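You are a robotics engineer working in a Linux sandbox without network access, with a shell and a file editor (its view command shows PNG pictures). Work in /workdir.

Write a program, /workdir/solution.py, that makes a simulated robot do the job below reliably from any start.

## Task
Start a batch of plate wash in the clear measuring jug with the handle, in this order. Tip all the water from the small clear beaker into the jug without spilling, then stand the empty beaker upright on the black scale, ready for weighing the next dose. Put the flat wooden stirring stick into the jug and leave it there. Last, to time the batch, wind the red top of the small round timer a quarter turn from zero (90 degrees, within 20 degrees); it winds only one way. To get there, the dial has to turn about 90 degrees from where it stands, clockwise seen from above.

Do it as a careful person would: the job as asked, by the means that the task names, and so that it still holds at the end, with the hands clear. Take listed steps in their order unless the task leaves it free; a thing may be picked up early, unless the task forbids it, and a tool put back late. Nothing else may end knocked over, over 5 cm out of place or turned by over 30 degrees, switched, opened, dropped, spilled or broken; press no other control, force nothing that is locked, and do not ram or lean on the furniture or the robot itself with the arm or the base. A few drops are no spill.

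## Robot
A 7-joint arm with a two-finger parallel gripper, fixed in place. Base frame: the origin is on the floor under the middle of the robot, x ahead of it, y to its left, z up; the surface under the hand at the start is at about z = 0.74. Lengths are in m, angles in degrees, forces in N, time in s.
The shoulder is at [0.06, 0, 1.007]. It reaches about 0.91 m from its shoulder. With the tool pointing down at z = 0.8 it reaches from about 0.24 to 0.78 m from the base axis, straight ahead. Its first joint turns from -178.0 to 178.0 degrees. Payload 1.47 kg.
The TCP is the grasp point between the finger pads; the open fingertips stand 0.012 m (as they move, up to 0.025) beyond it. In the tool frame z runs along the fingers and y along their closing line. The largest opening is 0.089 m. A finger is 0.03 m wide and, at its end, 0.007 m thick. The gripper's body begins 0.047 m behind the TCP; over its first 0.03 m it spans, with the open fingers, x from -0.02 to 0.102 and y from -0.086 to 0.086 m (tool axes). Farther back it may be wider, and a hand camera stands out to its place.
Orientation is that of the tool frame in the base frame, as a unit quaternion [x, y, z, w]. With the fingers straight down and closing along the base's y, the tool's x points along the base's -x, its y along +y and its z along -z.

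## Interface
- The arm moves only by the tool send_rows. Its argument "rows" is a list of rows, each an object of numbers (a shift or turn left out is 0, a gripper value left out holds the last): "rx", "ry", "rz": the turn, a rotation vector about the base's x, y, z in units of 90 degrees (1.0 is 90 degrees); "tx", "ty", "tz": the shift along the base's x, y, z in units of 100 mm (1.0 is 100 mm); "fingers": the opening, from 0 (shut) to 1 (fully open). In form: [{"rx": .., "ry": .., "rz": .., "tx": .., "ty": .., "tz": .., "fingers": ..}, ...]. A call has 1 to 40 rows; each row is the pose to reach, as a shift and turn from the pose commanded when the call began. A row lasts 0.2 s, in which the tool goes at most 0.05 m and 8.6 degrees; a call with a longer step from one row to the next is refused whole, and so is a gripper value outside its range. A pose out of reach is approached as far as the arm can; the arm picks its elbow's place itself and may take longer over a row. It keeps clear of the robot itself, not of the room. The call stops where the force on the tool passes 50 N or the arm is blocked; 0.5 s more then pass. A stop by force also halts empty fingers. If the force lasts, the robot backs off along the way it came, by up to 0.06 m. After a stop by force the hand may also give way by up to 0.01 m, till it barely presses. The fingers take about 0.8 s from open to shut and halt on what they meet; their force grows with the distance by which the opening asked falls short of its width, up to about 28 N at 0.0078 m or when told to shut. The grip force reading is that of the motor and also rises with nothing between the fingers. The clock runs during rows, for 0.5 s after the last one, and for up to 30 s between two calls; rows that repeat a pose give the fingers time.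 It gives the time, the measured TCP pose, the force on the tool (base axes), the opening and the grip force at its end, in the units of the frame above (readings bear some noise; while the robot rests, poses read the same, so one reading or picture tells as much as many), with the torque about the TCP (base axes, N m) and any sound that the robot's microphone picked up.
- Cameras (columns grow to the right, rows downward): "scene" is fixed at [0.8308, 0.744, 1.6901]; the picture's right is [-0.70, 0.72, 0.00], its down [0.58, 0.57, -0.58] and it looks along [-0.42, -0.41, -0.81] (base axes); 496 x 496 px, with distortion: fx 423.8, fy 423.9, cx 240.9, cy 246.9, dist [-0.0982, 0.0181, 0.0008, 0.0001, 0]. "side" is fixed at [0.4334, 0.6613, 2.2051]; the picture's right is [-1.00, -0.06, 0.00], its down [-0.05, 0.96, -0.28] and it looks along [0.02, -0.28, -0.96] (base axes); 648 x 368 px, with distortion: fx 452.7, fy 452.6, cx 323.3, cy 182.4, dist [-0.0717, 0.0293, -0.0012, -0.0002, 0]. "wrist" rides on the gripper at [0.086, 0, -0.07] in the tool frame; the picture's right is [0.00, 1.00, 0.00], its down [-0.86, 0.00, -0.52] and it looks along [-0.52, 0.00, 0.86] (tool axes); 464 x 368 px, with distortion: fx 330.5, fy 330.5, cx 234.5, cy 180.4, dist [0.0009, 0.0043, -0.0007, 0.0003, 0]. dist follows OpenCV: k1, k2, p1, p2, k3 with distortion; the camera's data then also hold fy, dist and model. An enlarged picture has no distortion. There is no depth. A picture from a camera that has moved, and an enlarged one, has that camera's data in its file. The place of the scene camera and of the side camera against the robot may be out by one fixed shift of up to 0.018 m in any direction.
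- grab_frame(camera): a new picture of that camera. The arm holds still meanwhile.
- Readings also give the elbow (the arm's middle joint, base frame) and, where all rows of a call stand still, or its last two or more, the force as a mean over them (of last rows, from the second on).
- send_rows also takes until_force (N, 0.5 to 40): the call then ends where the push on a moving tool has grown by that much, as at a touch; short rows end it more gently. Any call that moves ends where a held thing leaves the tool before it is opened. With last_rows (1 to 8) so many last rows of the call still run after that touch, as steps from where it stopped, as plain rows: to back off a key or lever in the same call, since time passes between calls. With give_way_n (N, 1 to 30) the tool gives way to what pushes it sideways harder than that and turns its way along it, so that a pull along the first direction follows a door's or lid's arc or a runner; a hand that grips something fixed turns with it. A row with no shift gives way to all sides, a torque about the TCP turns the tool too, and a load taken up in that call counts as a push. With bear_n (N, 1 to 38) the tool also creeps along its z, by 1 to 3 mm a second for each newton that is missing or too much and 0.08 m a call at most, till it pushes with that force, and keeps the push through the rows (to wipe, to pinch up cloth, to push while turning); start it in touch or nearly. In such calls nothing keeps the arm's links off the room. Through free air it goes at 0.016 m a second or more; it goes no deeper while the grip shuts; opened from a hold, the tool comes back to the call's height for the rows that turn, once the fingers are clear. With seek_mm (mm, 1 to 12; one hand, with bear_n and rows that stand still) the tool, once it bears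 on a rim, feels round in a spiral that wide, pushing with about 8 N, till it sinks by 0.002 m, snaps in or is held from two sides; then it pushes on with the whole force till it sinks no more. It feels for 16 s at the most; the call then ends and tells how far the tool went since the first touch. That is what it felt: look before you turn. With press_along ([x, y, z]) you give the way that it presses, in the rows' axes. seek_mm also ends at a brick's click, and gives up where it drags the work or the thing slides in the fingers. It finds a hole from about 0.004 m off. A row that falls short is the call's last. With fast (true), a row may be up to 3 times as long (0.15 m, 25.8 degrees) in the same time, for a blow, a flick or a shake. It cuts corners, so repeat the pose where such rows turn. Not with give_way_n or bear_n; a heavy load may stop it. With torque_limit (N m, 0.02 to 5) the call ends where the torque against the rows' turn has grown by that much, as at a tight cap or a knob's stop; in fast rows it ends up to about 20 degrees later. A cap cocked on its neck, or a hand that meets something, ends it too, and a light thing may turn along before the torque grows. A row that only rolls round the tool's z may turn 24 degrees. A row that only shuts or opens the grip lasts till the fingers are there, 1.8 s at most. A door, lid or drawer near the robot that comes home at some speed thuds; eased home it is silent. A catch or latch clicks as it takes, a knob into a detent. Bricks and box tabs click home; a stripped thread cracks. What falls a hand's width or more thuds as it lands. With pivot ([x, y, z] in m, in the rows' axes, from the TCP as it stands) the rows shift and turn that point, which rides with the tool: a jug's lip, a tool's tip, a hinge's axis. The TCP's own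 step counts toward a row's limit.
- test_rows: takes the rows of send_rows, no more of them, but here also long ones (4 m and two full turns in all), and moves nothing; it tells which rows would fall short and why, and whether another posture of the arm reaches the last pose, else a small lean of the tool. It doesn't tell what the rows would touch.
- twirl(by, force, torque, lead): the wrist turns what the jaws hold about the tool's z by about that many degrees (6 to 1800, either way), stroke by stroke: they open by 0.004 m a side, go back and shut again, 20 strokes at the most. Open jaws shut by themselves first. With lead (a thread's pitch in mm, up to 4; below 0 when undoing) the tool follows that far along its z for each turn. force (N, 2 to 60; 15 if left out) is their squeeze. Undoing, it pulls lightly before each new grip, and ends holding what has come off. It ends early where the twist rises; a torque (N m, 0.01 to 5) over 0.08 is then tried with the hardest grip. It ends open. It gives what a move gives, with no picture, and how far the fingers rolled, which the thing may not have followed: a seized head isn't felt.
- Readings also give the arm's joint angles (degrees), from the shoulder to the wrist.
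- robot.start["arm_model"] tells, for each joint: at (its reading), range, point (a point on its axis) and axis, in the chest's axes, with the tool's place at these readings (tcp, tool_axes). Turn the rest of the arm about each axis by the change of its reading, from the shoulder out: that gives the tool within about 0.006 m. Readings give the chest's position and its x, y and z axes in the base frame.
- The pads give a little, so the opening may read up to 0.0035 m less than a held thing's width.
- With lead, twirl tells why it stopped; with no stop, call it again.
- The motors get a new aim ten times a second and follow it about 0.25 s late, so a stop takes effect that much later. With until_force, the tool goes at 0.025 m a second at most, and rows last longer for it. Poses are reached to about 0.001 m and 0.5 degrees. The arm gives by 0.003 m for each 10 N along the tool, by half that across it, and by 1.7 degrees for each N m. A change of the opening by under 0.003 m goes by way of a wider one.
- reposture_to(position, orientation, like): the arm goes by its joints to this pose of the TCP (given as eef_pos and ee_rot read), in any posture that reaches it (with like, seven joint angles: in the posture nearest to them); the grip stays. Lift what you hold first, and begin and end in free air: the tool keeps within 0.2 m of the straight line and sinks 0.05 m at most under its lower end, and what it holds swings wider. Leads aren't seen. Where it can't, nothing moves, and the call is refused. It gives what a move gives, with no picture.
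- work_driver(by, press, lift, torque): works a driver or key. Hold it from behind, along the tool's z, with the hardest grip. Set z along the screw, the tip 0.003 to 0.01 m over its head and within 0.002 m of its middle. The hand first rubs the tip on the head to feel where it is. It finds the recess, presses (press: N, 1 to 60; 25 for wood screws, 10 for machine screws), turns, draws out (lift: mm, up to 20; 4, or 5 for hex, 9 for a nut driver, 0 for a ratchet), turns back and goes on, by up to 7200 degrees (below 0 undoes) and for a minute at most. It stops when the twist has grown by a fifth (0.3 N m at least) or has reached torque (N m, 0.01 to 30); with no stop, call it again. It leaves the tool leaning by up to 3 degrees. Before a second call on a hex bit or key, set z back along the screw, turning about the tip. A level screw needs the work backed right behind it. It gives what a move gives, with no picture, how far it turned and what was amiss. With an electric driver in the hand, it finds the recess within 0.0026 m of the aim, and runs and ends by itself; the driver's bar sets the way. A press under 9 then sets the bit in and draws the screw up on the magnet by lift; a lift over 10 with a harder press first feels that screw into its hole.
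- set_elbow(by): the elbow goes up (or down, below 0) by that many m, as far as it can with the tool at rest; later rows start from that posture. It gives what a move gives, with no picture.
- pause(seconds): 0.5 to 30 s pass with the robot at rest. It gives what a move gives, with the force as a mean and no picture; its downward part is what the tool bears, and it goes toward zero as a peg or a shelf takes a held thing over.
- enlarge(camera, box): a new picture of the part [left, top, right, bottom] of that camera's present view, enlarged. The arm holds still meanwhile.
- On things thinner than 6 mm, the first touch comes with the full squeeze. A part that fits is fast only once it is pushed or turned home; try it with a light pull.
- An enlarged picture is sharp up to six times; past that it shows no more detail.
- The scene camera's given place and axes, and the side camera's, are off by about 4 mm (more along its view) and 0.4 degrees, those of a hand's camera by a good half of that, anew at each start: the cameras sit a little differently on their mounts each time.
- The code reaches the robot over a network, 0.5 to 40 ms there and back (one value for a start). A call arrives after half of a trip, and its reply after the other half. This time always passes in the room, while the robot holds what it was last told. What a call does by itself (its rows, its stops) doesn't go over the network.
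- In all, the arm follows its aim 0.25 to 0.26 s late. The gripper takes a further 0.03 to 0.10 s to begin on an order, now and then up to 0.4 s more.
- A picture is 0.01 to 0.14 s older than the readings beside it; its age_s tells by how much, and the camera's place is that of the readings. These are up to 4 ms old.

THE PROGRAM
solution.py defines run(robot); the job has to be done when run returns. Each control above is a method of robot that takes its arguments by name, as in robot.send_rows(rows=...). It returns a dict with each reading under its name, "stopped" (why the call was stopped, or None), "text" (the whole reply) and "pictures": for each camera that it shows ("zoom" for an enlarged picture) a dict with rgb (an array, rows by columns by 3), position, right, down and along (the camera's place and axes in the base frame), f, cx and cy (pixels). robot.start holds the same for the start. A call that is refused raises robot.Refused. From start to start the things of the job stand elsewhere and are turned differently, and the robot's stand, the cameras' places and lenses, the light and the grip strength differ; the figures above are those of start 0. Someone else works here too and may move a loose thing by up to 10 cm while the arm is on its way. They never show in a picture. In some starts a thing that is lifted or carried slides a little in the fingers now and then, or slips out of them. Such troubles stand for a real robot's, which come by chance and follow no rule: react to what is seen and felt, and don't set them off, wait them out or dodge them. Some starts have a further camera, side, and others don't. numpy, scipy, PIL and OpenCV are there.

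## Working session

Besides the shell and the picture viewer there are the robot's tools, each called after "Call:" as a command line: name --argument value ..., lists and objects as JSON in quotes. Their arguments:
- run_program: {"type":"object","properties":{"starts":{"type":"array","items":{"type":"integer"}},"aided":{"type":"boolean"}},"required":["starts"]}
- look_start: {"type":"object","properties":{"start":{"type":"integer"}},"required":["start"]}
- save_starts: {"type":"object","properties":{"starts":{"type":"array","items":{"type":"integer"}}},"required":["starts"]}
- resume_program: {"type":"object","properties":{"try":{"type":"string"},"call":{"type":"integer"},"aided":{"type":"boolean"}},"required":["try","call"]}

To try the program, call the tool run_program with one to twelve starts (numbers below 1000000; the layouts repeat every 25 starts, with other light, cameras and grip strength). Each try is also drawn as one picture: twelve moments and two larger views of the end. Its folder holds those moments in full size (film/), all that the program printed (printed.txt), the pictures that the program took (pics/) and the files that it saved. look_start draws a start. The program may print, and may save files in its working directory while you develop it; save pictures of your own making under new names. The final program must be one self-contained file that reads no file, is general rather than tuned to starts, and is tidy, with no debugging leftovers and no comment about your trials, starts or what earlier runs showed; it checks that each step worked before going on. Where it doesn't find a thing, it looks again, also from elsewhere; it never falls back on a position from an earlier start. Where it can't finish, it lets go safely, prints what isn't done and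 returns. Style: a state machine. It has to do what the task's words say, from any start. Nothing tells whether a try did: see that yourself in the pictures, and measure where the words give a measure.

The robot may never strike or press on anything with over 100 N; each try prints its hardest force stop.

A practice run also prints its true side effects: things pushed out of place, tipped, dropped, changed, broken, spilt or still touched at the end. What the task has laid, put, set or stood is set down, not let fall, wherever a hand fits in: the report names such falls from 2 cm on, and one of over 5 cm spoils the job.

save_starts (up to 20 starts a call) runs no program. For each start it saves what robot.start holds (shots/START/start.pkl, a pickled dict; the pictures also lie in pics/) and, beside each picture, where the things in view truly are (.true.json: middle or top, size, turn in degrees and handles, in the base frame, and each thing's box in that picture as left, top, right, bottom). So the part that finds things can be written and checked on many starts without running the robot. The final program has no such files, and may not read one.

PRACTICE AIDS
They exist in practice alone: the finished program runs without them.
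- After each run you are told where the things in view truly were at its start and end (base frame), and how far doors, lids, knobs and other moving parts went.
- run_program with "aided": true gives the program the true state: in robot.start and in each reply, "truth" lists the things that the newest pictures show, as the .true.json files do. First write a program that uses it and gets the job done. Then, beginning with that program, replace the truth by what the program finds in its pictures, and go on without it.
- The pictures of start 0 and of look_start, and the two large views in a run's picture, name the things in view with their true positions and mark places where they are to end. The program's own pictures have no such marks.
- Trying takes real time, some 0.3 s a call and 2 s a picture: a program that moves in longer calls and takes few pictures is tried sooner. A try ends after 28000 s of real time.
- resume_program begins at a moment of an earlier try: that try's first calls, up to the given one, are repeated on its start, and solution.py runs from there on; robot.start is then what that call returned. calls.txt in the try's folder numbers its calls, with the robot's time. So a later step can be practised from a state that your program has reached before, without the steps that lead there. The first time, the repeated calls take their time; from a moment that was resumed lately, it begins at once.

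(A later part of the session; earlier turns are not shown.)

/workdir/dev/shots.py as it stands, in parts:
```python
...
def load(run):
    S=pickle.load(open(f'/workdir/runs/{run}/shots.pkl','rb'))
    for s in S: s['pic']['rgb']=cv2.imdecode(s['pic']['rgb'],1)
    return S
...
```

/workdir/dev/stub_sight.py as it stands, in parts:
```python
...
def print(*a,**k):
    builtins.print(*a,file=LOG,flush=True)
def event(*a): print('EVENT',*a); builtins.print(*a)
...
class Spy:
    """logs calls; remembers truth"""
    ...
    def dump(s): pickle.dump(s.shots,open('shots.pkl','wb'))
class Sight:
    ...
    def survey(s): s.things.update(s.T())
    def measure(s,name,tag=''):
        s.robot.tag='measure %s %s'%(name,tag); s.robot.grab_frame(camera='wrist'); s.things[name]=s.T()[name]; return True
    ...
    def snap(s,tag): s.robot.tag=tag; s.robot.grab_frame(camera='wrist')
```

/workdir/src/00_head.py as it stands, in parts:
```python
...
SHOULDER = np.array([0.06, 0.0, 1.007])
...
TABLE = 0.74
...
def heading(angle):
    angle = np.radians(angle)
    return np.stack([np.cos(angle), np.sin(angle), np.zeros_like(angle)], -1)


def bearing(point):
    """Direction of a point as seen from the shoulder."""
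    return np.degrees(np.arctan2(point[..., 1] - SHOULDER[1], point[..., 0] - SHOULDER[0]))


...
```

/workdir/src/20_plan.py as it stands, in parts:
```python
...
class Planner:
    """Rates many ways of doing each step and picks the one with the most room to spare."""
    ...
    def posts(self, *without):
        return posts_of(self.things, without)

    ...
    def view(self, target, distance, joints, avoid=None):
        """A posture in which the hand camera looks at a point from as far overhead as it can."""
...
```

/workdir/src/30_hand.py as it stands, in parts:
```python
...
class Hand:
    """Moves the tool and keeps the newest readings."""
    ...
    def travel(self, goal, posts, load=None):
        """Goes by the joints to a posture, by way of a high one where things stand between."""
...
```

Call:
run_program --starts '[2,3,5,6,7,8,9,10,11,12,17,19]' --aided true

```text
start 2: the program ran to its end; ended at 149 s after 105 calls; force stops 0; side effects: none; picture: runs/014_start2/film.png
truly, at the start (base frame, m): lab beaker middle [0.525, 0.022, 0.787], turned -14.0 degrees; measuring jug middle [0.803, 0.302, 0.812], turned -43.0 degrees; bench scale pan top [0.721, 0.0, 0.758], turned -90.0 degrees; stirring stick middle [0.419, 0.196, 0.742], turned 76.0 degrees; dial middle [0.439, -0.28, 0.788], turned to 0.0 degrees (shut 0.0, open 355.0)
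truly, at the end (base frame, m): lab beaker middle [0.721, 0.003, 0.805], turned -112.0 degrees; measuring jug middle [0.803, 0.302, 0.812], turned -43.0 degrees; bench scale pan top [0.721, 0.0, 0.758], turned -90.0 degrees; stirring stick middle [0.818, 0.321, 0.849], turned 23.0 degrees; dial middle [0.441, -0.281, 0.788], turned to 88.7 degrees (shut 0.0, open 355.0); timer middle [0.441, -0.281, 0.757], turned 127.0 degrees; bench scale tare button middle [0.617, -0.055, 0.759], slid to -0.0 (shut 0.0, open 0.002); bench scale middle [0.703, 0.0, 0.749], turned -90.0 degrees
truly, parts that move: dial turns from 0 (shut) to 355 (open) degrees: 0 at the start, 0 to 89.3 on the way, 88.7 at the end; bench scale tare button slides from 0 (shut) to 2 (open) mm: -0 at the start, -0 to -0 on the way, -0 at the end; plate cleaner flip lid turns from 0 (shut) to 140 (open) degrees: 125 at the start, 125 to 125 on the way, 125 at the end
dial 93.0 89.3
TROUBLE wind 102 a move ended early (None)

start 3: the program ran to its end; ended at 145 s after 103 calls; force stops 0; side effects: none; picture: runs/014_start3/film.png
truly, at the start (base frame, m): lab beaker middle [0.824, 0.142, 0.787], turned 121.0 degrees; measuring jug middle [0.69, 0.325, 0.812], turned 15.0 degrees; bench scale pan top [0.844, -0.05, 0.758], turned -90.0 degrees; stirring stick middle [0.407, 0.068, 0.742], turned -116.0 degrees; dial middle [0.654, 0.083, 0.788], turned to 0.0 degrees (shut 0.0, open 355.0)
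truly, at the end (base frame, m): lab beaker middle [0.845, -0.051, 0.805], turned 132.0 degrees; measuring jug middle [0.69, 0.325, 0.812], turned 15.0 degrees; bench scale pan top [0.844, -0.05, 0.758], turned -90.0 degrees; stirring stick middle [0.686, 0.346, 0.848], turned -110.0 degrees; dial middle [0.657, 0.083, 0.788], turned to 90.1 degrees (shut 0.0, open 355.0); timer middle [0.657, 0.083, 0.757], turned -141.0 degrees; bench scale tare button middle [0.74, -0.105, 0.759], slid to -0.0 (shut 0.0, open 0.002); bench scale middle [0.826, -0.05, 0.749], turned -90.0 degrees
truly, parts that move: dial turns from 0 (shut) to 355 (open) degrees: 0 at the start, 0 to 90.6 on the way, 90.1 at the end; bench scale tare button slides from 0 (shut) to 2 (open) mm: -0 at the start, -0 to -0 on the way, -0 at the end
dial 93.0 90.6
TROUBLE wind 100 a move ended early (None)

start 5: the program ran to its end; ended at 147 s after 106 calls; force stops 0; side effects: none; picture: runs/014_start5/film.png
truly, at the start (base frame, m): lab beaker middle [0.43, 0.008, 0.787], turned 98.0 degrees; measuring jug middle [0.603, 0.232, 0.812], turned -73.0 degrees; bench scale pan top [0.62, 0.0, 0.758], turned -90.0 degrees; stirring stick middle [0.408, 0.298, 0.742], turned 63.0 degrees; dial middle [0.373, -0.243, 0.788], turned to 0.0 degrees (shut 0.0, open 355.0)
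truly, at the end (base frame, m): lab beaker middle [0.626, -0.002, 0.805], turned 170.0 degrees; measuring jug middle [0.603, 0.232, 0.812], turned -73.0 degrees; bench scale pan top [0.62, 0.0, 0.758], turned -90.0 degrees; stirring stick middle [0.61, 0.271, 0.849], turned 63.0 degrees; dial middle [0.374, -0.244, 0.788], turned to 92.2 degrees (shut 0.0, open 355.0); timer middle [0.374, -0.244, 0.757], turned -49.0 degrees; bench scale tare button middle [0.516, -0.055, 0.759], slid to -0.0 (shut 0.0, open 0.002); bench scale middle [0.602, 0.0, 0.749], turned -90.0 degrees
truly, parts that move: dial turns from 0 (shut) to 355 (open) degrees: 0 at the start, 0 to 92.9 on the way, 92.2 at the end; bench scale tare button slides from 0 (shut) to 2 (open) mm: -0 at the start, -0 to -0 on the way, -0 at the end; plate cleaner flip lid turns from 0 (shut) to 140 (open) degrees: 125 at the start, 125 to 125 on the way, 125 at the end
dial 93.0 92.9
TROUBLE wind 103 a move ended early (None)

start 6: the program ran to its end; ended at 144 s after 103 calls; force stops 0; side effects: none; picture: runs/014_start6/film.png
truly, at the start (base frame, m): lab beaker middle [0.496, 0.231, 0.787], turned -165.0 degrees; measuring jug middle [0.728, 0.471, 0.812], turned 105.0 degrees; bench scale pan top [0.818, 0.123, 0.758], turned -90.0 degrees; stirring stick middle [0.498, 0.427, 0.742], turned 124.0 degrees; dial middle [0.645, -0.143, 0.788], turned to 0.0 degrees (shut 0.0, open 355.0)
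truly, at the end (base frame, m): lab beaker middle [0.82, 0.125, 0.805], turned -108.0 degrees; measuring jug middle [0.728, 0.471, 0.812], turned 105.0 degrees; bench scale pan top [0.818, 0.123, 0.758], turned -90.0 degrees; stirring stick middle [0.754, 0.473, 0.849], turned 36.0 degrees; dial middle [0.648, -0.144, 0.788], turned to 91.3 degrees (shut 0.0, open 355.0); timer middle [0.648, -0.144, 0.757], turned -78.0 degrees; bench scale tare button middle [0.714, 0.068, 0.759], slid to -0.0 (shut 0.0, open 0.002); bench scale middle [0.8, 0.123, 0.749], turned -90.0 degrees; plate cleaner bottle middle [1.02, -0.127, 0.858], turned -75.0 degrees; plate cleaner cap middle [1.02, -0.127, 0.971], turned -75.0 degrees; plate cleaner flip lid middle [1.049, -0.12, 0.994], turned to 125.0 degrees (shut 0.0, open 140.0); large printing plate middle [0.906, -0.475, 0.74], turned -90.0 degrees
truly, parts that move: dial turns from 0 (shut) to 355 (open) degrees: 0 at the start, 0 to 91.6 on the way, 91.3 at the end; bench scale tare button slides from 0 (shut) to 2 (open) mm: -0 at the start, -0 to -0 on the way, -0 at the end; plate cleaner flip lid turns from 0 (shut) to 140 (open) degrees: 125 at the start, 125 to 125 on the way, 125 at the end
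dial 93.0 91.6
TROUBLE wind 100 a move ended early (None)

start 7: the program ran to its end; ended at 154 s after 107 calls; force stops 0; side effects: none; picture: runs/014_start7/film.png
truly, at the start (base frame, m): lab beaker middle [0.498, 0.143, 0.787], turned 80.0 degrees; measuring jug middle [0.77, 0.462, 0.812], turned 112.0 degrees; bench scale pan top [0.687, 0.0, 0.758], turned -90.0 degrees; stirring stick middle [0.575, 0.412, 0.742], turned 85.0 degrees; dial middle [0.392, -0.074, 0.788], turned to 0.0 degrees (shut 0.0, open 355.0)
truly, at the end (base frame, m): lab beaker middle [0.687, -0.001, 0.805], turned 110.0 degrees; measuring jug middle [0.77, 0.462, 0.812], turned 112.0 degrees; bench scale pan top [0.687, 0.0, 0.758], turned -90.0 degrees; stirring stick middle [0.517, 0.424, 0.742], turned 86.0 degrees; dial middle [0.393, -0.075, 0.788], turned to 91.6 degrees (shut 0.0, open 355.0); timer middle [0.393, -0.075, 0.757], turned 88.0 degrees; bench scale tare button middle [0.583, -0.055, 0.759], slid to -0.0 (shut 0.0, open 0.002); bench scale middle [0.669, 0.0, 0.749], turned -90.0 degrees
truly, parts that move: dial turns from 0 (shut) to 355 (open) degrees: 0 at the start, 0 to 92.3 on the way, 91.6 at the end; plate cleaner flip lid turns from 0 (shut) to 140 (open) degrees: 125 at the start, 125 to 125 on the way, 125 at the end; bench scale tare button slides from 0 (shut) to 2 (open) mm: -0 at the start, -0 to -0 on the way, -0 at the end
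dial 93.0 92.3
TROUBLE wind 104 a move ended early (None)

start 8: the program ran to its end; ended at 155 s after 106 calls; force stops 0; side effects: none; picture: runs/014_start8/film.png
truly, at the start (base frame, m): lab beaker middle [0.585, 0.045, 0.787], turned -120.0 degrees; measuring jug middle [0.914, 0.202, 0.812], turned 152.0 degrees; bench scale pan top [0.768, -0.109, 0.758], turned -90.0 degrees; stirring stick middle [0.41, 0.31, 0.742], turned -46.0 degrees; dial middle [0.649, -0.33, 0.788], turned to 0.0 degrees (shut 0.0, open 355.0)
truly, at the end (base frame, m): lab beaker middle [0.767, -0.107, 0.805], turned -62.0 degrees; measuring jug middle [0.914, 0.202, 0.812], turned 152.0 degrees; bench scale pan top [0.768, -0.109, 0.758], turned -90.0 degrees; stirring stick middle [0.42, 0.388, 0.742], turned -45.0 degrees; dial middle [0.65, -0.331, 0.788], turned to 92.0 degrees (shut 0.0, open 355.0); timer middle [0.65, -0.331, 0.757], turned -12.0 degrees; bench scale tare button middle [0.664, -0.164, 0.759], slid to -0.0 (shut 0.0, open 0.002); bench scale middle [0.75, -0.109, 0.749], turned -90.0 degrees; plate cleaner bottle middle [0.97, -0.359, 0.858], turned -75.0 degrees; large printing plate middle [0.856, -0.575, 0.74], turned -90.0 degrees; plate cleaner cap middle [0.97, -0.359, 0.971], turned -75.0 degrees; plate cleaner flip lid middle [0.999, -0.351, 0.994], turned to 125.0 degrees (shut 0.0, open 140.0)
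truly, parts that move: dial turns from 0 (shut) to 355 (open) degrees: 0 at the start, 0 to 92.5 on the way, 92 at the end; bench scale tare button slides from 0 (shut) to 2 (open) mm: -0 at the start, -0 to -0 on the way, -0 at the end; plate cleaner flip lid turns from 0 (shut) to 140 (open) degrees: 125 at the start, 125 to 125 on the way, 125 at the end
dial 93.0 92.5
TROUBLE wind 103 a move ended early (None)

start 9: the program ran to its end; ended at 151 s after 103 calls; force stops 0; side effects: none; picture: runs/014_start9/film.png
truly, at the start (base frame, m): lab beaker middle [0.527, -0.026, 0.787], turned 3.0 degrees; measuring jug middle [0.67, 0.366, 0.812], turned 14.0 degrees; bench scale pan top [0.768, 0.118, 0.758], turned -90.0 degrees; stirring stick middle [0.406, 0.311, 0.742], turned -29.0 degrees; dial middle [0.387, 0.122, 0.788], turned to 0.0 degrees (shut 0.0, open 355.0)
truly, at the end (base frame, m): lab beaker middle [0.769, 0.117, 0.805], turned 123.0 degrees; measuring jug middle [0.67, 0.366, 0.812], turned 14.0 degrees; bench scale pan top [0.768, 0.118, 0.758], turned -90.0 degrees; stirring stick middle [0.683, 0.359, 0.849], turned -8.0 degrees; dial middle [0.388, 0.122, 0.788], turned to 91.6 degrees (shut 0.0, open 355.0); timer middle [0.388, 0.122, 0.757], turned 98.0 degrees; bench scale tare button middle [0.664, 0.063, 0.759], slid to -0.0 (shut 0.0, open 0.002); bench scale middle [0.75, 0.118, 0.749], turned -90.0 degrees
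truly, parts that move: dial turns from 0 (shut) to 355 (open) degrees: 0 at the start, 0 to 92.2 on the way, 91.6 at the end; bench scale tare button slides from 0 (shut) to 2 (open) mm: -0 at the start, -0 to -0 on the way, -0 at the end
dial 93.0 92.2
TROUBLE wind 100 a move ended early (None)

start 10: the program ran to its end; ended at 147 s after 104 calls; force stops 0; side effects: none; picture: runs/014_start10/film.png
truly, at the start (base frame, m): lab beaker middle [0.147, 0.488, 0.787], turned 89.0 degrees; measuring jug middle [0.28, 0.6, 0.812], turned -133.0 degrees; bench scale pan top [0.554, 0.532, 0.758], turned -45.0 degrees; stirring stick middle [0.2, 0.763, 0.742], turned -133.0 degrees; dial middle [0.311, 0.228, 0.788], turned to 0.0 degrees (shut 0.0, open 355.0); timer middle [0.311, 0.228, 0.757], turned -135.0 degrees
truly, at the end (base frame, m): lab beaker middle [0.556, 0.531, 0.805], turned 149.0 degrees; measuring jug middle [0.28, 0.6, 0.812], turned -133.0 degrees; bench scale pan top [0.554, 0.532, 0.758], turned -45.0 degrees; stirring stick middle [0.248, 0.688, 0.742], turned -132.0 degrees; dial middle [0.311, 0.228, 0.788], turned to 91.7 degrees (shut 0.0, open 355.0); timer middle [0.311, 0.228, 0.757], turned -136.0 degrees; bench scale tare button middle [0.52, 0.42, 0.759], slid to -0.0 (shut 0.0, open 0.002)
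truly, parts that move: dial turns from 0 (shut) to 355 (open) degrees: 0 at the start, 0 to 92.6 on the way, 91.7 at the end; bench scale tare button slides from 0 (shut) to 2 (open) mm: -0 at the start, -0 to -0 on the way, -0 at the end; plate cleaner flip lid turns from 0 (shut) to 140 (open) degrees: 125 at the start, 125 to 125 on the way, 125 at the end
dial 93.0 92.6
TROUBLE wind 101 a move ended early (None)

start 11: the program ran to its end; ended at 150 s after 103 calls; force stops 0; side effects: none; picture: runs/014_start11/film.png
truly, at the start (base frame, m): lab beaker middle [0.384, 0.107, 0.787], turned 165.0 degrees; measuring jug middle [0.637, 0.412, 0.812], turned 12.0 degrees; bench scale pan top [0.628, 0.0, 0.758], turned -90.0 degrees; stirring stick middle [0.395, 0.334, 0.742], turned -69.0 degrees; dial middle [0.406, -0.063, 0.788], turned to 0.0 degrees (shut 0.0, open 355.0)
truly, at the end (base frame, m): lab beaker middle [0.629, 0.001, 0.805], turned -133.0 degrees; measuring jug middle [0.637, 0.412, 0.812], turned 12.0 degrees; bench scale pan top [0.628, 0.0, 0.758], turned -90.0 degrees; stirring stick middle [0.632, 0.435, 0.849], turned -107.0 degrees; dial middle [0.406, -0.063, 0.788], turned to 91.7 degrees (shut 0.0, open 355.0); timer middle [0.406, -0.063, 0.757], turned 135.0 degrees; bench scale tare button middle [0.524, -0.055, 0.759], slid to -0.0 (shut 0.0, open 0.002); bench scale middle [0.61, 0.0, 0.749], turned -90.0 degrees
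truly, parts that move: dial turns from 0 (shut) to 355 (open) degrees: 0 at the start, 0 to 92.4 on the way, 91.7 at the end; bench scale tare button slides from 0 (shut) to 2 (open) mm: -0 at the start, -0 to -0 on the way, -0 at the end
dial 93.0 92.4
TROUBLE wind 100 a move ended early (None)

start 12: the program ran to its end; ended at 152 s after 105 calls; force stops 0; side effects: none; picture: runs/014_start12/film.png
truly, at the start (base frame, m): lab beaker middle [0.574, 0.157, 0.787], turned 85.0 degrees; measuring jug middle [0.567, 0.607, 0.812], turned -123.0 degrees; bench scale pan top [0.725, 0.302, 0.758], turned -45.0 degrees; stirring stick middle [0.452, 0.154, 0.742], turned 43.0 degrees; dial middle [0.702, 0.075, 0.788], turned to 0.0 degrees (shut 0.0, open 355.0)
truly, at the end (base frame, m): lab beaker middle [0.727, 0.301, 0.805], turned 155.0 degrees; measuring jug middle [0.567, 0.607, 0.812], turned -123.0 degrees; bench scale pan top [0.725, 0.302, 0.758], turned -45.0 degrees; stirring stick middle [0.592, 0.644, 0.847], turned 50.0 degrees; dial middle [0.704, 0.075, 0.788], turned to 91.3 degrees (shut 0.0, open 355.0); timer middle [0.704, 0.075, 0.757], turned 1.0 degrees; bench scale tare button middle [0.691, 0.189, 0.759], slid to -0.0 (shut 0.0, open 0.002); bench scale middle [0.713, 0.289, 0.749], turned -45.0 degrees; plate cleaner bottle middle [1.045, 0.268, 0.858], turned -30.0 degrees; plate cleaner cap middle [1.045, 0.268, 0.971], turned -30.0 degrees; plate cleaner flip lid middle [1.06, 0.293, 0.994], turned to 125.0 degrees (shut 0.0, open 140.0)
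truly, parts that move: dial turns from 0 (shut) to 355 (open) degrees: 0 at the start, 0 to 92.3 on the way, 91.3 at the end; bench scale tare button slides from 0 (shut) to 2 (open) mm: -0 at the start, -0 to -0 on the way, -0 at the end; plate cleaner flip lid turns from 0 (shut) to 140 (open) degrees: 125 at the start, 125 to 125 on the way, 125 at the end
dial 93.0 92.3
TROUBLE wind 102 a move ended early (None)

start 17: the program ran to its end; ended at 148 s after 104 calls; force stops 0; side effects: none; picture: runs/014_start17/film.png
truly, at the start (base frame, m): lab beaker middle [0.58, 0.3, 0.787], turned 59.0 degrees; measuring jug middle [0.496, 0.696, 0.812], turned 172.0 degrees; bench scale pan top [0.746, 0.463, 0.758], turned -45.0 degrees; stirring stick middle [0.236, 0.393, 0.742], turned 116.0 degrees; dial middle [0.827, 0.287, 0.788], turned to 0.0 degrees (shut 0.0, open 355.0)
truly, at the end (base frame, m): lab beaker middle [0.751, 0.463, 0.805], turned 138.0 degrees; measuring jug middle [0.496, 0.697, 0.812], turned 172.0 degrees; bench scale pan top [0.746, 0.463, 0.758], turned -45.0 degrees; stirring stick middle [0.498, 0.719, 0.848], turned 115.0 degrees; dial middle [0.83, 0.287, 0.788], turned to 90.5 degrees (shut 0.0, open 355.0); timer middle [0.83, 0.287, 0.757], turned 30.0 degrees; bench scale tare button middle [0.711, 0.351, 0.759], slid to -0.0 (shut 0.0, open 0.002); bench scale middle [0.733, 0.45, 0.749], turned -45.0 degrees; plate cleaner bottle middle [1.066, 0.429, 0.858], turned -30.0 degrees; plate cleaner cap middle [1.066, 0.429, 0.971], turned -30.0 degrees; plate cleaner flip lid middle [1.081, 0.455, 0.994], turned to 125.0 degrees (shut 0.0, open 140.0); large printing plate middle [1.118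, 0.093, 0.74], turned -45.0 degrees
truly, parts that move: dial turns from 0 (shut) to 355 (open) degrees: 0 at the start, 0 to 91.1 on the way, 90.5 at the end; bench scale tare button slides from 0 (shut) to 2 (open) mm: -0 at the start, -0 to -0 on the way, -0 at the end; plate cleaner flip lid turns from 0 (shut) to 140 (open) degrees: 125 at the start, 125 to 125 on the way, 125 at the end
dial 93.0 91.1
TROUBLE wind 101 a move ended early (None)

start 19: the program ran to its end; ended at 150 s after 106 calls; force stops 0; side effects: none; picture: runs/014_start19/film.png
truly, at the start (base frame, m): lab beaker middle [0.392, 0.079, 0.787], turned 12.0 degrees; measuring jug middle [0.916, 0.26, 0.812], turned 72.0 degrees; bench scale pan top [0.827, 0.0, 0.758], turned -90.0 degrees; stirring stick middle [0.543, 0.499, 0.742], turned -10.0 degrees; dial middle [0.507, -0.254, 0.788], turned to 0.0 degrees (shut 0.0, open 355.0)
truly, at the end (base frame, m): lab beaker middle [0.828, -0.001, 0.805], turned 118.0 degrees; measuring jug middle [0.916, 0.261, 0.812], turned 73.0 degrees; bench scale pan top [0.827, 0.0, 0.758], turned -90.0 degrees; stirring stick middle [0.903, 0.273, 0.848], turned -71.0 degrees; dial middle [0.508, -0.256, 0.788], turned to 90.8 degrees (shut 0.0, open 355.0); timer middle [0.508, -0.256, 0.757], turned 174.0 degrees; bench scale tare button middle [0.723, -0.055, 0.759], slid to -0.0 (shut 0.0, open 0.002); bench scale middle [0.809, 0.0, 0.749], turned -90.0 degrees
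truly, parts that move: dial turns from 0 (shut) to 355 (open) degrees: 0 at the start, 0 to 91.4 on the way, 90.8 at the end; bench scale tare button slides from 0 (shut) to 2 (open) mm: -0 at the start, -0 to -0 on the way, -0 at the end; plate cleaner flip lid turns from 0 (shut) to 140 (open) degrees: 125 at the start, 125 to 125 on the way, 125 at the end
dial 93.0 91.4
TROUBLE wind 103 a move ended early (None)
```

```bash
cd /workdir; grep -A40 'STATE wind' runs/014_start9/log.txt | cut -c1-200 | tail -14; for s in 7 8 10; do echo == $s; grep -A24 'STATE take_stick' runs/014_start$s/log.txt | cut -c1-130; python3 - <<EOF
import pickle
for s in pickle.load(open('runs/014_start$s/shots.pkl','rb')):
    t=s['truth'].get('stirring stick')
    if t and 44<s['n']<70: print(s['n'],s['tag'],t['centre'],s['reading']['eef_pos'],end=' | ')
print()
EOF
done
```

```text
STATE wind
   85 repos 129.3 [0.3531, 0.1496, 0.9578] [0.5, -0.1, 0.0] [0.02, -0.01, 0.01] 0.0886 [41, -31, 2, 151, -31, 60, 98] likeerr 3  
   87 repos 134.1 [0.3868, 0.1224, 1.0201] [-0.2, 0.2, -0.1] [-0.05, 0.0, 0.0] 0.0886 [20, -25, 0, 132, 0, 73, -46] likeerr 0  
   89 send_ 136.3 [0.3868, 0.1221, 0.8514] [0.1, -0.5, -0.5] [0.01, 0.02, 0.02] 0.0886 [20, -12, 0, 151, 0, 42, -46]   
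   91 send_ 139.1 [0.3863, 0.1213, 0.7982] [-0.5, 0.8, 0.5] [0.0, -0.04, -0.06] 0.0886 [20, -4, 0, 154, 0, 30, -46]   
   93 send_ 140.8 [0.3862, 0.1214, 0.7984] [-0.06, 0.02, -0.05] [0.02, -0.03, -0.01] 0.0614 [20, -4, 0, 154, 0, 30, -46]   
   95 send_ 142.2 [0.3875, 0.1218, 0.7981] [-4.17, -1.63, 11.71] [-0.02, 0.12, -0.01] 0.0614 [20, -3, 0, 153, 0, 30, -47]   
   96 send_ 146.0 [0.3878, 0.1229, 0.7983] [-2.9, -0.6, 13.6] [-0.15, 0.07, 0.03] 0.0614 [16, -3, 4, 153, 0, 30, 46]   
EVENT dial 93.0 92.2
   98 send_ 147.6 [0.3878, 0.1229, 0.7982] [-0.18, 0.05, 0.23] [0.0, 0.0, -0.03] 0.0888 [16, -4, 4, 153, 0, 30, 46]   
   100 send_ 149.2 [0.386, 0.1208, 0.8477] [-0.3, 0.1, -0.8] [0.04, -0.01, 0.01] 0.0888 [16, -12, 4, 152, 1, 40, 45]   
EVENT TROUBLE wind 100 a move ended early (None)
   103 pause 150.9 [0.386, 0.1208, 0.8475] [-0.09, 0.06, -0.02] [-0.01, 0.02, 0.0] 0.0888 [16, -12, 4, 152, 1, 40, 45]   
{'name': 'lab beaker', 'centre': [0.769, 0.117, 0.805], 'size': [0.075, 0.071, 0.095], 'yaw': 123.0, 'tilt': 0, 'foot_top_z': [0.758, 0.853]} {'name': 'stirring stick', 'centre': [0.683, 0.359, 0.849]
== 7
STATE take_stick
   53 repos 82.2 [0.541, 0.3852, 0.9582] [-0.5, 0.6, 0.0] [0.01, 0.0, -0.03] 0.0886 [36, 12, 3, 115, -2, 25, 2] likeerr 3  
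   55 send_ 84.6 [0.5413, 0.3852, 0.958] [-0.06, 0.35, 0.0] [-0.01, -0.01, 0.0] 0.0495 [36, 12, 3, 115, -2, 25, 1]   
   56 repos 87.6 [0.5669, 0.3173, 1.0002] [0.8, 0.0, 1.1] [0.01, 0.04, 0.0] 0.0495 [62, 30, -42, 78, 20, 79, 116] likeerr 3  
   58 send_ 89.8 [0.5669, 0.3182, 0.8231] [0.6, -0.3, -1.1] [-0.06, 0.01, 0.01] 0.0495 [62, 40, -37, 94, 28, 56, 110]   
   60 send_ 92.5 [0.5669, 0.3172, 0.773] [0.2, -0.3, 0.2] [0.02, 0.0, -0.04] 0.0495 [60, 44, -34, 95, 30, 50, 109]   
   62 send_ 94.5 [0.567, 0.3172, 0.7631] [0.3, -0.2, 0.0] [0.04, -0.01, -0.01] 0.0495 [60, 45, -34, 95, 31, 50, 108]  stopped in r
touch True [ 0.0002798  -0.0001615  -0.00186362]
   63 send_ 95.7 [0.567, 0.3173, 0.7651] [1.1, -0.7, 0.6] [-0.01, 0.02, 0.0] 0.0495 [60, 45, -34, 95, 31, 50, 108]   
   64 send_ 97.0 [0.567, 0.3172, 0.765] [-0.07, -0.07, -0.06] [0.0, 0.03, 0.01] 0.0 [60, 45, -34, 95, 31, 50, 108]   
   65 send_ 98.9 [0.5675, 0.3246, 0.7687] [0.7, 0.6, -0.9] [0.02, 0.03, 0.0] 0.0 [63, 55, -38, 79, 20, 66, 120]   
   held stick off [-0.0069 -0.0588  0.002   1.    ] tilt 0 0.0
   67 send_ 101.9 [0.5664, 0.3247, 0.9542] [-0.6, 0.2, 0.5] [0.04, 0.0, -0.01] 0.0 [62, 43, -42, 66, 14, 88, 120]   
   held stick off [-0.0066 -0.058  -0.1836  1.    ] tilt 0 0.0
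STATE put_stick
lean 252.22011939878257 90.0
   69 send_ 104.9 [0.6431, 0.3509, 1.0513] [-0.4, -0.3, -0.5] [0.0, -0.02, 0.01] 0.0 [78, 53, -58, 64, -15, 71, 122]   
   held stick off [-0.1395 -0.2294 -0.0834  1.    ] tilt 0 30.0
   71 send_ 107.7 [0.7191, 0.3728, 1.1094] [0.4, 0.3, -0.3] [0.0, 0.02, -0.02] 0.0 [83, 74, -80, 73, -45, 42, 144]   
   held stick off [-0.2256 -0.1957  0.2333  1.    ] tilt 0 60.0
   74 send_ 110.8 [0.7209, 0.3766, 0.9949] [0.8, 0.6, -0.4] [-0.03, 0.0, -0.04] 0.0 [82, 84, -77, 71, -42, 45, 152]   
   held stick off [-0.1227 -0.1419  0.2368  1.    ] tilt 0 60.0
   77 send_ 113.8 [0.7238, 0.3869, 0.9405] [-0.3, -0.9, 0.3] [0.02, -0.01, 0.0] 0.0 [78, 90, -74, 64, -40, 49, 154]   
   held stick off [-0.0705 -0.1234  0.2366  1.    ] tilt 0 60.0
   79 send_ 117.4 [0.7234, 0.3867, 0.9109] [1.0, -0.2, -0.7] [0.02, -0.01, 0.01] 0.0 [77, 92, -73, 62, -39, 51, 155]   
46 measure beaker away [0.575, 0.412, 0.742] [0.6475, 0.0182, 0.8905] | 49 measure beaker view [0.575, 0.412, 0.742] [0.6431, 0.0008, 1.0364] | 51 measure jug view [0.575, 0.412, 0.742] [0.7091, 0.4105, 1.0071] | 52 moved jug [0.575, 0.412, 0.742] [0.7091, 0.4105, 1.0071] | 54 measure stick view [0.575, 0.412, 0.742] [0.541, 0.3852, 0.9582] | 57 measure stick before near [0.575, 0.412, 0.742] [0.5669, 0.3173, 1.0002] | 59 measure stick before grasp [0.575, 0.412, 0.742] [0.5669, 0.3182, 0.8231] | 61 at grasp stick [0.517, 0.424, 0.742] [0.5669, 0.3172, 0.773] | 66 held stick [0.517, 0.424, 0.742] [0.5675, 0.3246, 0.7687] | 68 held stick [0.517, 0.424, 0.742] [0.5664, 0.3247, 0.9542] | 
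== 8
STATE take_stick
   53 repos 83.7 [0.3667, 0.3093, 0.9579] [-0.4, 0.9, 1.3] [-0.02, 0.05, 0.03] 0.0883 [50, -17, 2, 142, -33, 41, 74] likeerr 3  
   55 send_ 85.5 [0.3671, 0.3093, 0.9577] [0.4, -0.27, -0.09] [0.0, 0.0, -0.02] 0.0495 [50, -16, 2, 142, -33, 41, 74]   
   56 repos 89.3 [0.3443, 0.3785, 0.9999] [0.2, 0.5, 0.1] [-0.03, -0.02, -0.03] 0.0495 [56, 0, -3, 112, 0, 69, -81] likeerr 3  
   58 send_ 91.5 [0.3445, 0.3775, 0.8253] [-0.7, 0.7, 0.0] [0.01, 0.01, 0.01] 0.0495 [54, 13, -1, 127, 0, 41, -81]   
   60 send_ 94.1 [0.3445, 0.3776, 0.7731] [-0.3, 0.1, 0.2] [0.0, 0.01, 0.01] 0.0495 [54, 19, -1, 128, 0, 33, -81]   
   62 send_ 96.4 [0.3441, 0.3783, 0.7632] [-0.5, -0.6, 0.3] [0.0, -0.03, -0.02] 0.0495 [54, 21, 0, 128, 0, 32, -81]  stopped in ro
touch True [ 9.25451936e-05 -3.72810322e-05 -1.76362433e-03]
   63 send_ 97.5 [0.3442, 0.3784, 0.765] [0.8, -0.2, 1.0] [0.01, 0.02, 0.02] 0.0495 [54, 21, 0, 128, 0, 32, -81]   
   64 send_ 98.8 [0.3443, 0.3784, 0.7651] [0.04, -0.22, 0.15] [0.0, 0.0, 0.02] 0.0002 [54, 21, 0, 128, 0, 32, -81]   
   65 send_ 100.6 [0.3497, 0.3726, 0.7693] [0.2, -0.2, 0.0] [-0.03, 0.0, 0.0] 0.0002 [37, 20, 11, 128, 23, 33, -106]   
   held stick off [ 0.0492 -0.0614  0.002   1.    ] tilt 0 0.0
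   67 send_ 103.6 [0.349, 0.3725, 0.9535] [-0.7, 1.1, -0.4] [0.05, 0.0, 0.03] 0.0002 [35, 1, 10, 120, 18, 60, -97]   
   held stick off [ 0.0491 -0.0618 -0.1823  1.    ] tilt 0 0.0
STATE put_stick
lean 112.7748074207103 300.0
   69 send_ 107.1 [0.6022, 0.3786, 1.0539] [0.1, 0.1, -0.5] [0.02, 0.01, 0.0] 0.0002 [19, 18, 6, 94, 57, 53, -116]   
   held stick off [-0.0061  0.271  -0.1907  1.    ] tilt 0 31.0
   71 send_ 110.7 [0.8701, 0.257, 1.1142] [-0.7, -0.5, -0.5] [0.05, -0.01, -0.02] 0.0002 [5, 55, 9, 48, 94, 46, -132]   
   held stick off [-0.0889  0.5641  0.1241  1.    ] tilt 0 60.0
   74 send_ 113.8 [0.8733, 0.2542, 1.0008] [0.0, -0.4, -0.6] [0.03, -0.05, -0.02] 0.0002 [2, 62, 13, 52, 100, 47, -146]   
   held stick off [0.0111 0.5187 0.1535 1.    ] tilt 0 60.0
   77 send_ 116.6 [0.8774, 0.2444, 0.9477] [-0.2, -0.2, 0.9] [-0.02, 0.06, 0.0] 0.0002 [1, 68, 14, 49, 100, 49, -150]   
   held stick off [0.0624 0.5038 0.1621 1.    ] tilt 0 60.0
   79 send_ 120.2 [0.8773, 0.2447, 0.9169] [1.4, 0.3, -0.1] [0.0, 0.02, 0.04] 0.0002 [1, 72, 14, 47, 100, 50, -152]   
46 measure beaker away [0.41, 0.31, 0.742] [0.7302, -0.0709, 0.8752] | 49 measure beaker view [0.41, 0.31, 0.742] [0.7253, -0.1023, 1.036] | 51 measure jug view [0.41, 0.31, 0.742] [0.85, 0.1798, 1.0072] | 52 moved jug [0.41, 0.31, 0.742] [0.85, 0.1798, 1.0072] | 54 measure stick view [0.41, 0.31, 0.742] [0.3667, 0.3093, 0.9579] | 57 measure stick before near [0.41, 0.31, 0.742] [0.3443, 0.3785, 0.9999] | 59 measure stick before grasp [0.41, 0.31, 0.742] [0.3445, 0.3775, 0.8253] | 61 at grasp stick [0.42, 0.388, 0.742] [0.3445, 0.3776, 0.7731] | 66 held stick [0.42, 0.388, 0.742] [0.3497, 0.3726, 0.7693] | 68 held stick [0.42, 0.388, 0.742] [0.349, 0.3725, 0.9535] | 
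== 10
STATE take_stick
   51 repos 81.7 [0.193, 0.7199, 0.9585] [-1.3, -0.3, -0.8] [0.03, 0.01, 0.0] 0.089 [78, 34, 2, 82, -1, 36, 1] likeerr 2  
   53 send_ 84.1 [0.1925, 0.7206, 0.9581] [0.09, 0.1, -0.13] [0.02, -0.03, -0.03] 0.0499 [78, 34, 1, 82, -1, 36, 1]   
   54 repos 85.7 [0.134, 0.6645, 1.0004] [-0.8, -0.9, -0.8] [-0.01, -0.03, 0.0] 0.0499 [86, 30, 0, 74, -11, 65, 43] likeerr 0  
   56 send_ 87.8 [0.1389, 0.6955, 0.8279] [0.7, 0.0, -0.6] [0.02, 0.0, 0.0] 0.0499 [86, 46, 0, 77, -13, 46, 47]   
   58 send_ 90.5 [0.1411, 0.7004, 0.7757] [-0.1, -0.5, -0.1] [0.02, 0.01, 0.04] 0.0499 [86, 52, 0, 76, -14, 42, 48]   
   60 send_ 92.7 [0.1416, 0.7006, 0.7659] [-0.1, 0.6, -0.1] [0.01, 0.03, 0.02] 0.0499 [86, 53, 0, 76, -14, 41, 48]  stopped in row
touch True [ 0.00025612  0.00050099 -0.00235411]
   61 send_ 93.8 [0.1407, 0.7003, 0.7682] [0.3, -0.5, -0.5] [0.03, 0.01, -0.03] 0.0499 [86, 52, 0, 76, -14, 41, 48]   
   62 send_ 95.1 [0.1407, 0.7003, 0.7681] [0.2, 0.0, -0.22] [0.0, 0.01, 0.0] 0.0002 [86, 52, 0, 76, -14, 41, 48]   
   held stick off [0.0221 0.0863 0.002  1.    ] tilt 0 0.0
   64 send_ 98.1 [0.1415, 0.7, 0.9552] [-0.4, 0.2, 0.4] [-0.01, 0.03, 0.01] 0.0002 [85, 40, 2, 65, -12, 63, 44]   
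   held stick off [ 0.0225  0.0858 -0.185   1.    ] tilt 0 0.0
STATE put_stick
lean 189.43597611862396 330.0
   66 send_ 100.7 [0.1859, 0.6429, 1.0478] [-0.2, 0.2, -0.7] [-0.01, 0.01, 0.0] 0.0002 [67, 36, 8, 57, 16, 84, 53]   
   held stick off [-0.125   0.0551 -0.1992  1.    ] tilt 0 28.0
   68 send_ 103.2 [0.2221, 0.5841, 1.1205] [-0.2, -0.4, -0.4] [-0.08, -0.03, 0.0] 0.0002 [49, 23, 11, 75, 46, 86, 64]   
   held stick off [-0.2616 -0.0086 -0.1552  1.    ] tilt 0 60.0
   71 send_ 106.2 [0.2267, 0.5852, 1.0047] [0.2, -0.1, 0.3] [0.0, 0.0, -0.02] 0.0002 [49, 26, 11, 88, 47, 74, 53]   
   held stick off [-0.1593 -0.0355 -0.1079  1.    ] tilt 0 60.0
   74 send_ 109.0 [0.2362, 0.5862, 0.9523] [0.2, 0.0, 0.2] [0.0, -0.02, 0.02] 0.0002 [50, 30, 9, 90, 48, 71, 48]   
   held stick off [-0.1093 -0.0451 -0.0923  1.    ] tilt 0 60.0
   76 send_ 112.5 [0.2366, 0.585, 0.9227] [0.7, -0.4, 0.4] [-0.01, 0.01, -0.04] 0.0002 [50, 32, 10, 91, 49, 69, 45]   
touch False [-0.00056602 -0.0018974  -0.01760942]
47 measure beaker view [0.2, 0.763, 0.742] [0.5247, 0.5003, 1.0352] | 49 measure jug view [0.2, 0.763, 0.742] [0.2725, 0.5683, 1.0174] | 50 moved jug [0.2, 0.763, 0.742] [0.2725, 0.5683, 1.0174] | 52 measure stick view [0.2, 0.763, 0.742] [0.193, 0.7199, 0.9585] | 55 measure stick before near [0.2, 0.763, 0.742] [0.134, 0.6645, 1.0004] | 57 measure stick before grasp [0.2, 0.763, 0.742] [0.1389, 0.6955, 0.8279] | 59 at grasp stick [0.248, 0.688, 0.742] [0.1411, 0.7004, 0.7757] | 63 held stick [0.248, 0.688, 0.742] [0.1407, 0.7003, 0.7681] | 65 held stick [0.248, 0.688, 0.742] [0.1415, 0.7, 0.9552] | 67 held stick [0.248, 0.688, 0.742] [0.1859, 0.6429, 1.0478] | 69 held stick [0.248, 0.688, 0.742] [0.2221, 0.5841, 1.1205] | 
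```

```bash
cd /workdir && for s in 2 3 5 6 9 11 12 17 19; do echo == $s; grep -A200 'STATE take_beaker' runs/014_start$s/log.txt | grep -E 'in hand|STATE|touch|weights|EVENT' | sed 's/touch True.* \([-0-9.e]*\) *\]/touch \1/; s/in hand//; s/\.//2g' | uniq | tr '\n' ';' | sed 's/  */ /g' | cut -c1-900; echo; done
```

```text
== 2
STATE take_beaker; [-15. -1 18] 0; [-15. -2 19] 0; [-15. -2 18] 0;STATE pour; [-14. -1 18] 0; [-14. -2 18] 0; [-15. -1 18] 40; [-14. -2 18] 76; [-14. -1 19] 112; [-15. -1 19] 112;weights 2.2 106; [-14. -1 19] 0;STATE stand; [-14. -1 18] 0;touch 0.00018974;STATE take_stick;touch -0.00196362; [-95. 0 22] 0; [-92. 0 -1] 1; [-92. 0 0] 1;STATE put_stick; [-92. -1 -1] 32; [-92. -0 -1] 61; [-92. 0 -1] 61; [-92. 0 -2] 61;touch 0.00015975;STATE wind;EVENT dial 93.0 893;EVENT TROUBLE wind 102 a move ended early (None);

== 3
STATE take_beaker; [-11. 1 21] 0; [-11. 2 21] 0;STATE pour; [-10. 1 21] 0; [-10. 2 22] 0; [-10. 1 21] 40; [-11. 1 22] 76; [-10. 2 21] 111;weights 2.02 108; [-10. 2 21] 1;STATE stand; [-10. 2 22] 1; [-10. 2 21] 1; [-10. 2 22] 1;touch -0.00071476;STATE take_stick;touch -0.00206362; [-95. 1 22] 0; [-92. -0 -1] 1; [-93. -0 4] 3;STATE put_stick; [-94. -0 3] 34; [-94. 1 3] 63; [-94. -0 4] 63; [-94. 1 3] 63; [-94. 0 4] 63;touch ;STATE wind;EVENT dial 93.0 906;EVENT TROUBLE wind 100 a move ended early (None);

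== 5
STATE take_beaker; [-12. 0 21] 0; [-12. -1 21] 0; [-11. -0 20] 0;STATE pour; [-12. -0 21] 0; [-12. -0 21] 40; [-12. -0 22] 76; [-11. -0 22] 108;weights 2.29 10; [-10. -1 24] 8;STATE stand; [-10. -0 23] 8; [-9. -1 24] 8; [-10. -0 25] 8;touch -1.72248071e-03;STATE take_stick;touch -0.00216362; [-95. 0 23] 0; [-93. -1 -1] 1; [-93. -0 -1] 2;STATE put_stick; [-92. 0 -1] 31; [-93. -0 -1] 61; [-93. -0 -0] 61; [-93. -0 -1] 61;touch 8.61208292e-04;STATE wind;EVENT dial 93.0 929;EVENT TROUBLE wind 103 a move ended early (None);

== 6
STATE take_beaker; [-11. -2 21] 0; [-11. -2 20] 0;STATE pour; [-12. -2 20] 0; [-11. -1 20] 40; [-11. -2 20] 76; [-11. -2 20] 112;weights 2.25 092; [-12. -2 19] 0;STATE stand; [-11. -1 20] 0; [-11. -1 19] 0;touch -4.16701897e-04;STATE take_stick;touch -0.00196362; [-95. -0 23] 0; [-92. -0 -0] 1; [-92. 0 0] 2;STATE put_stick; [-92. 0 -1] 33; [-93. -0 -0] 61; [-92. 0 -0] 61; [-93. -0 0] 61; [-93. -0 -0] 61;touch -0.00018531;STATE wind;EVENT dial 93.0 916;EVENT TROUBLE wind 100 a move ended early (None);

== 9
STATE take_beaker; [-13. 1 22] 0; [-12. 2 21] 0; [-12. 2 22] 0;STATE pour; [-12. 2 21] 0; [-12. 1 22] 0; [-12. 2 21] 40; [-12. 1 21] 76; [-12. 1 21] 112; [-12. 2 22] 112;weights 2.15 10; [-12. 1 22] 0;STATE stand; [-12. 2 22] 0; [-12. 2 21] 0; [-12. 1 21] 0;touch 7.71131594e-05;STATE take_stick;touch -0.00206362; [-94. -0 22] 0; [-91. -0 -1] 1; [-91. 1 -1] 2;STATE put_stick; [-91. -0 -0] 31; [-91. 0 -1] 61; [-91. 0 -0] 61; [-91. -0 -1] 61;touch 0.00038261;STATE wind;EVENT dial 93.0 922;EVENT TROUBLE wind 100 a move ended early (None);

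== 11
STATE take_beaker; [-12. -1 18] 0;STATE pour; [-12. -0 18] 0; [-11. -1 18] 0; [-12. -1 18] 40; [-12. -1 18] 76; [-12. -1 18] 112;weights 2.1 091; [-11. -1 18] 0;STATE stand; [-12. -1 18] 0; [-11. -1 18] 0;touch -5.92528623e-04;STATE take_stick;touch -2.06362433e-03; [-95. -1 23] 0; [-92. 1 -1] 1; [-92. 0 0] 2;STATE put_stick; [-92. -0 -0] 32; [-92. -1 -0] 62; [-92. -0 -0] 62; [-92. 0 -1] 62; [-92. 0 -0] 62;touch 9.16203141e-05;STATE wind;EVENT dial 93.0 924;EVENT TROUBLE wind 100 a move ended early (None);

== 12
STATE take_beaker; [-15. 1 18] 0; [-14. 1 18] 0;STATE pour; [-15. 2 18] 0; [-14. 1 18] 0; [-15. 1 19] 40; [-14. 1 18] 76; [-14. 1 18] 112;weights 2.2 086; [-15. 1 18] 0;STATE stand; [-14. 1 18] 0; [-14. 2 18] 0;touch -0.00057801;STATE take_stick;touch -0.00206362; [-95. 1 22] 0; [-92. -0 -1] 1; [-91. -0 -1] 2;STATE put_stick; [-92. -0 -1] 31; [-91. -1 -1] 61; [-92. 0 -1] 61; [-91. 0 -1] 61; [-92. 0 -1] 61;touch -0.00108616;STATE wind;EVENT dial 93.0 923;EVENT TROUBLE wind 102 a move ended early (None);

== 17
STATE take_beaker; [-15. 2 18] 0; [-14. 2 18] 0;STATE pour; [-14. 2 18] 0; [-20. 1 18] 2; [-20. 2 18] 39; [-20. 2 19] 74; [-20. 2 19] 109;weights 2.07 093; [-20. 2 20] 8;STATE stand; [-20. 2 19] 8; [-20. 2 20] 8; [-20. 1 20] 8;touch -2.72234828e-03;STATE take_stick;touch -1.96362433e-03; [-95. 0 22] 0; [-92. -0 -1] 1; [-93. 0 -0] 2;STATE put_stick; [-92. -1 -1] 39; [-92. -0 -1] 77; [-92. 0 -1] 77;touch ;STATE wind;EVENT dial 93.0 911;EVENT TROUBLE wind 101 a move ended early (None);

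== 19
STATE take_beaker; [-15. 1 19] 0; [-16. 2 19] 0; [-15. 2 19] 0;STATE pour; [-15. 1 18] 0; [-16. 2 19] 0; [-15. 2 19] 40; [-15. 2 19] 76; [-15. 2 19] 112;weights 2.07 091; [-15. 2 19] 0;STATE stand; [-15. 2 18] 0; [-16. 2 19] 0; [-15. 1 18] 0;touch -0.00038901;STATE take_stick;touch -0.00206362; [-95. 0 23] 0; [-93. -0 -2] 1; [-92. -0 -2] 1;STATE put_stick; [-93. 0 -2] 40; [-92. -0 -2] 77; [-93. -0 -2] 77; [-92. -0 -2] 77; [-93. 0 -2] 77;touch 0.00792256;STATE wind;EVENT dial 93.0 914;EVENT TROUBLE wind 103 a move ended early (None);
```

```bash
cd /workdir && cat > dev/exp2.py <<'EOF'
def run(robot):
    robot=Spy(robot); hand=Hand(robot); things={}; sight=Sight(robot,hand,things); planner=Planner(hand.kinematics,things)
    try:
        for b in (80,45,10,-25):
            target=SHOULDER*[1,1,0]+.64*heading(float(b))+TABLE*Z
            plan=planner.view(target,.6,hand.joints); hand.travel(plan.joints,planner.posts()); sight.snap('survey %d'%b)
        sight.survey(); rng=np.random.default_rng(0)
        for name in sorted(things,key=lambda n:bearing(things[n].foot)):
            if name=='bottle': continue
            plan=planner.view(things[name].foot+(0.08 if name in('jug','beaker') else .02)*Z+np.r_[rng.normal(0,.012,2),0],.3,hand.joints)
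            hand.travel(plan.joints,planner.posts()); sight.measure(name,'view')
    except Trouble as e: event('TROUBLE',robot.n,e)
    robot.dump()
EOF
cat src/00_head.py src/10_arm.py src/20_plan.py src/30_hand.py dev/stub_sight.py dev/exp2.py > solution.py
```

```text
(no output)
```

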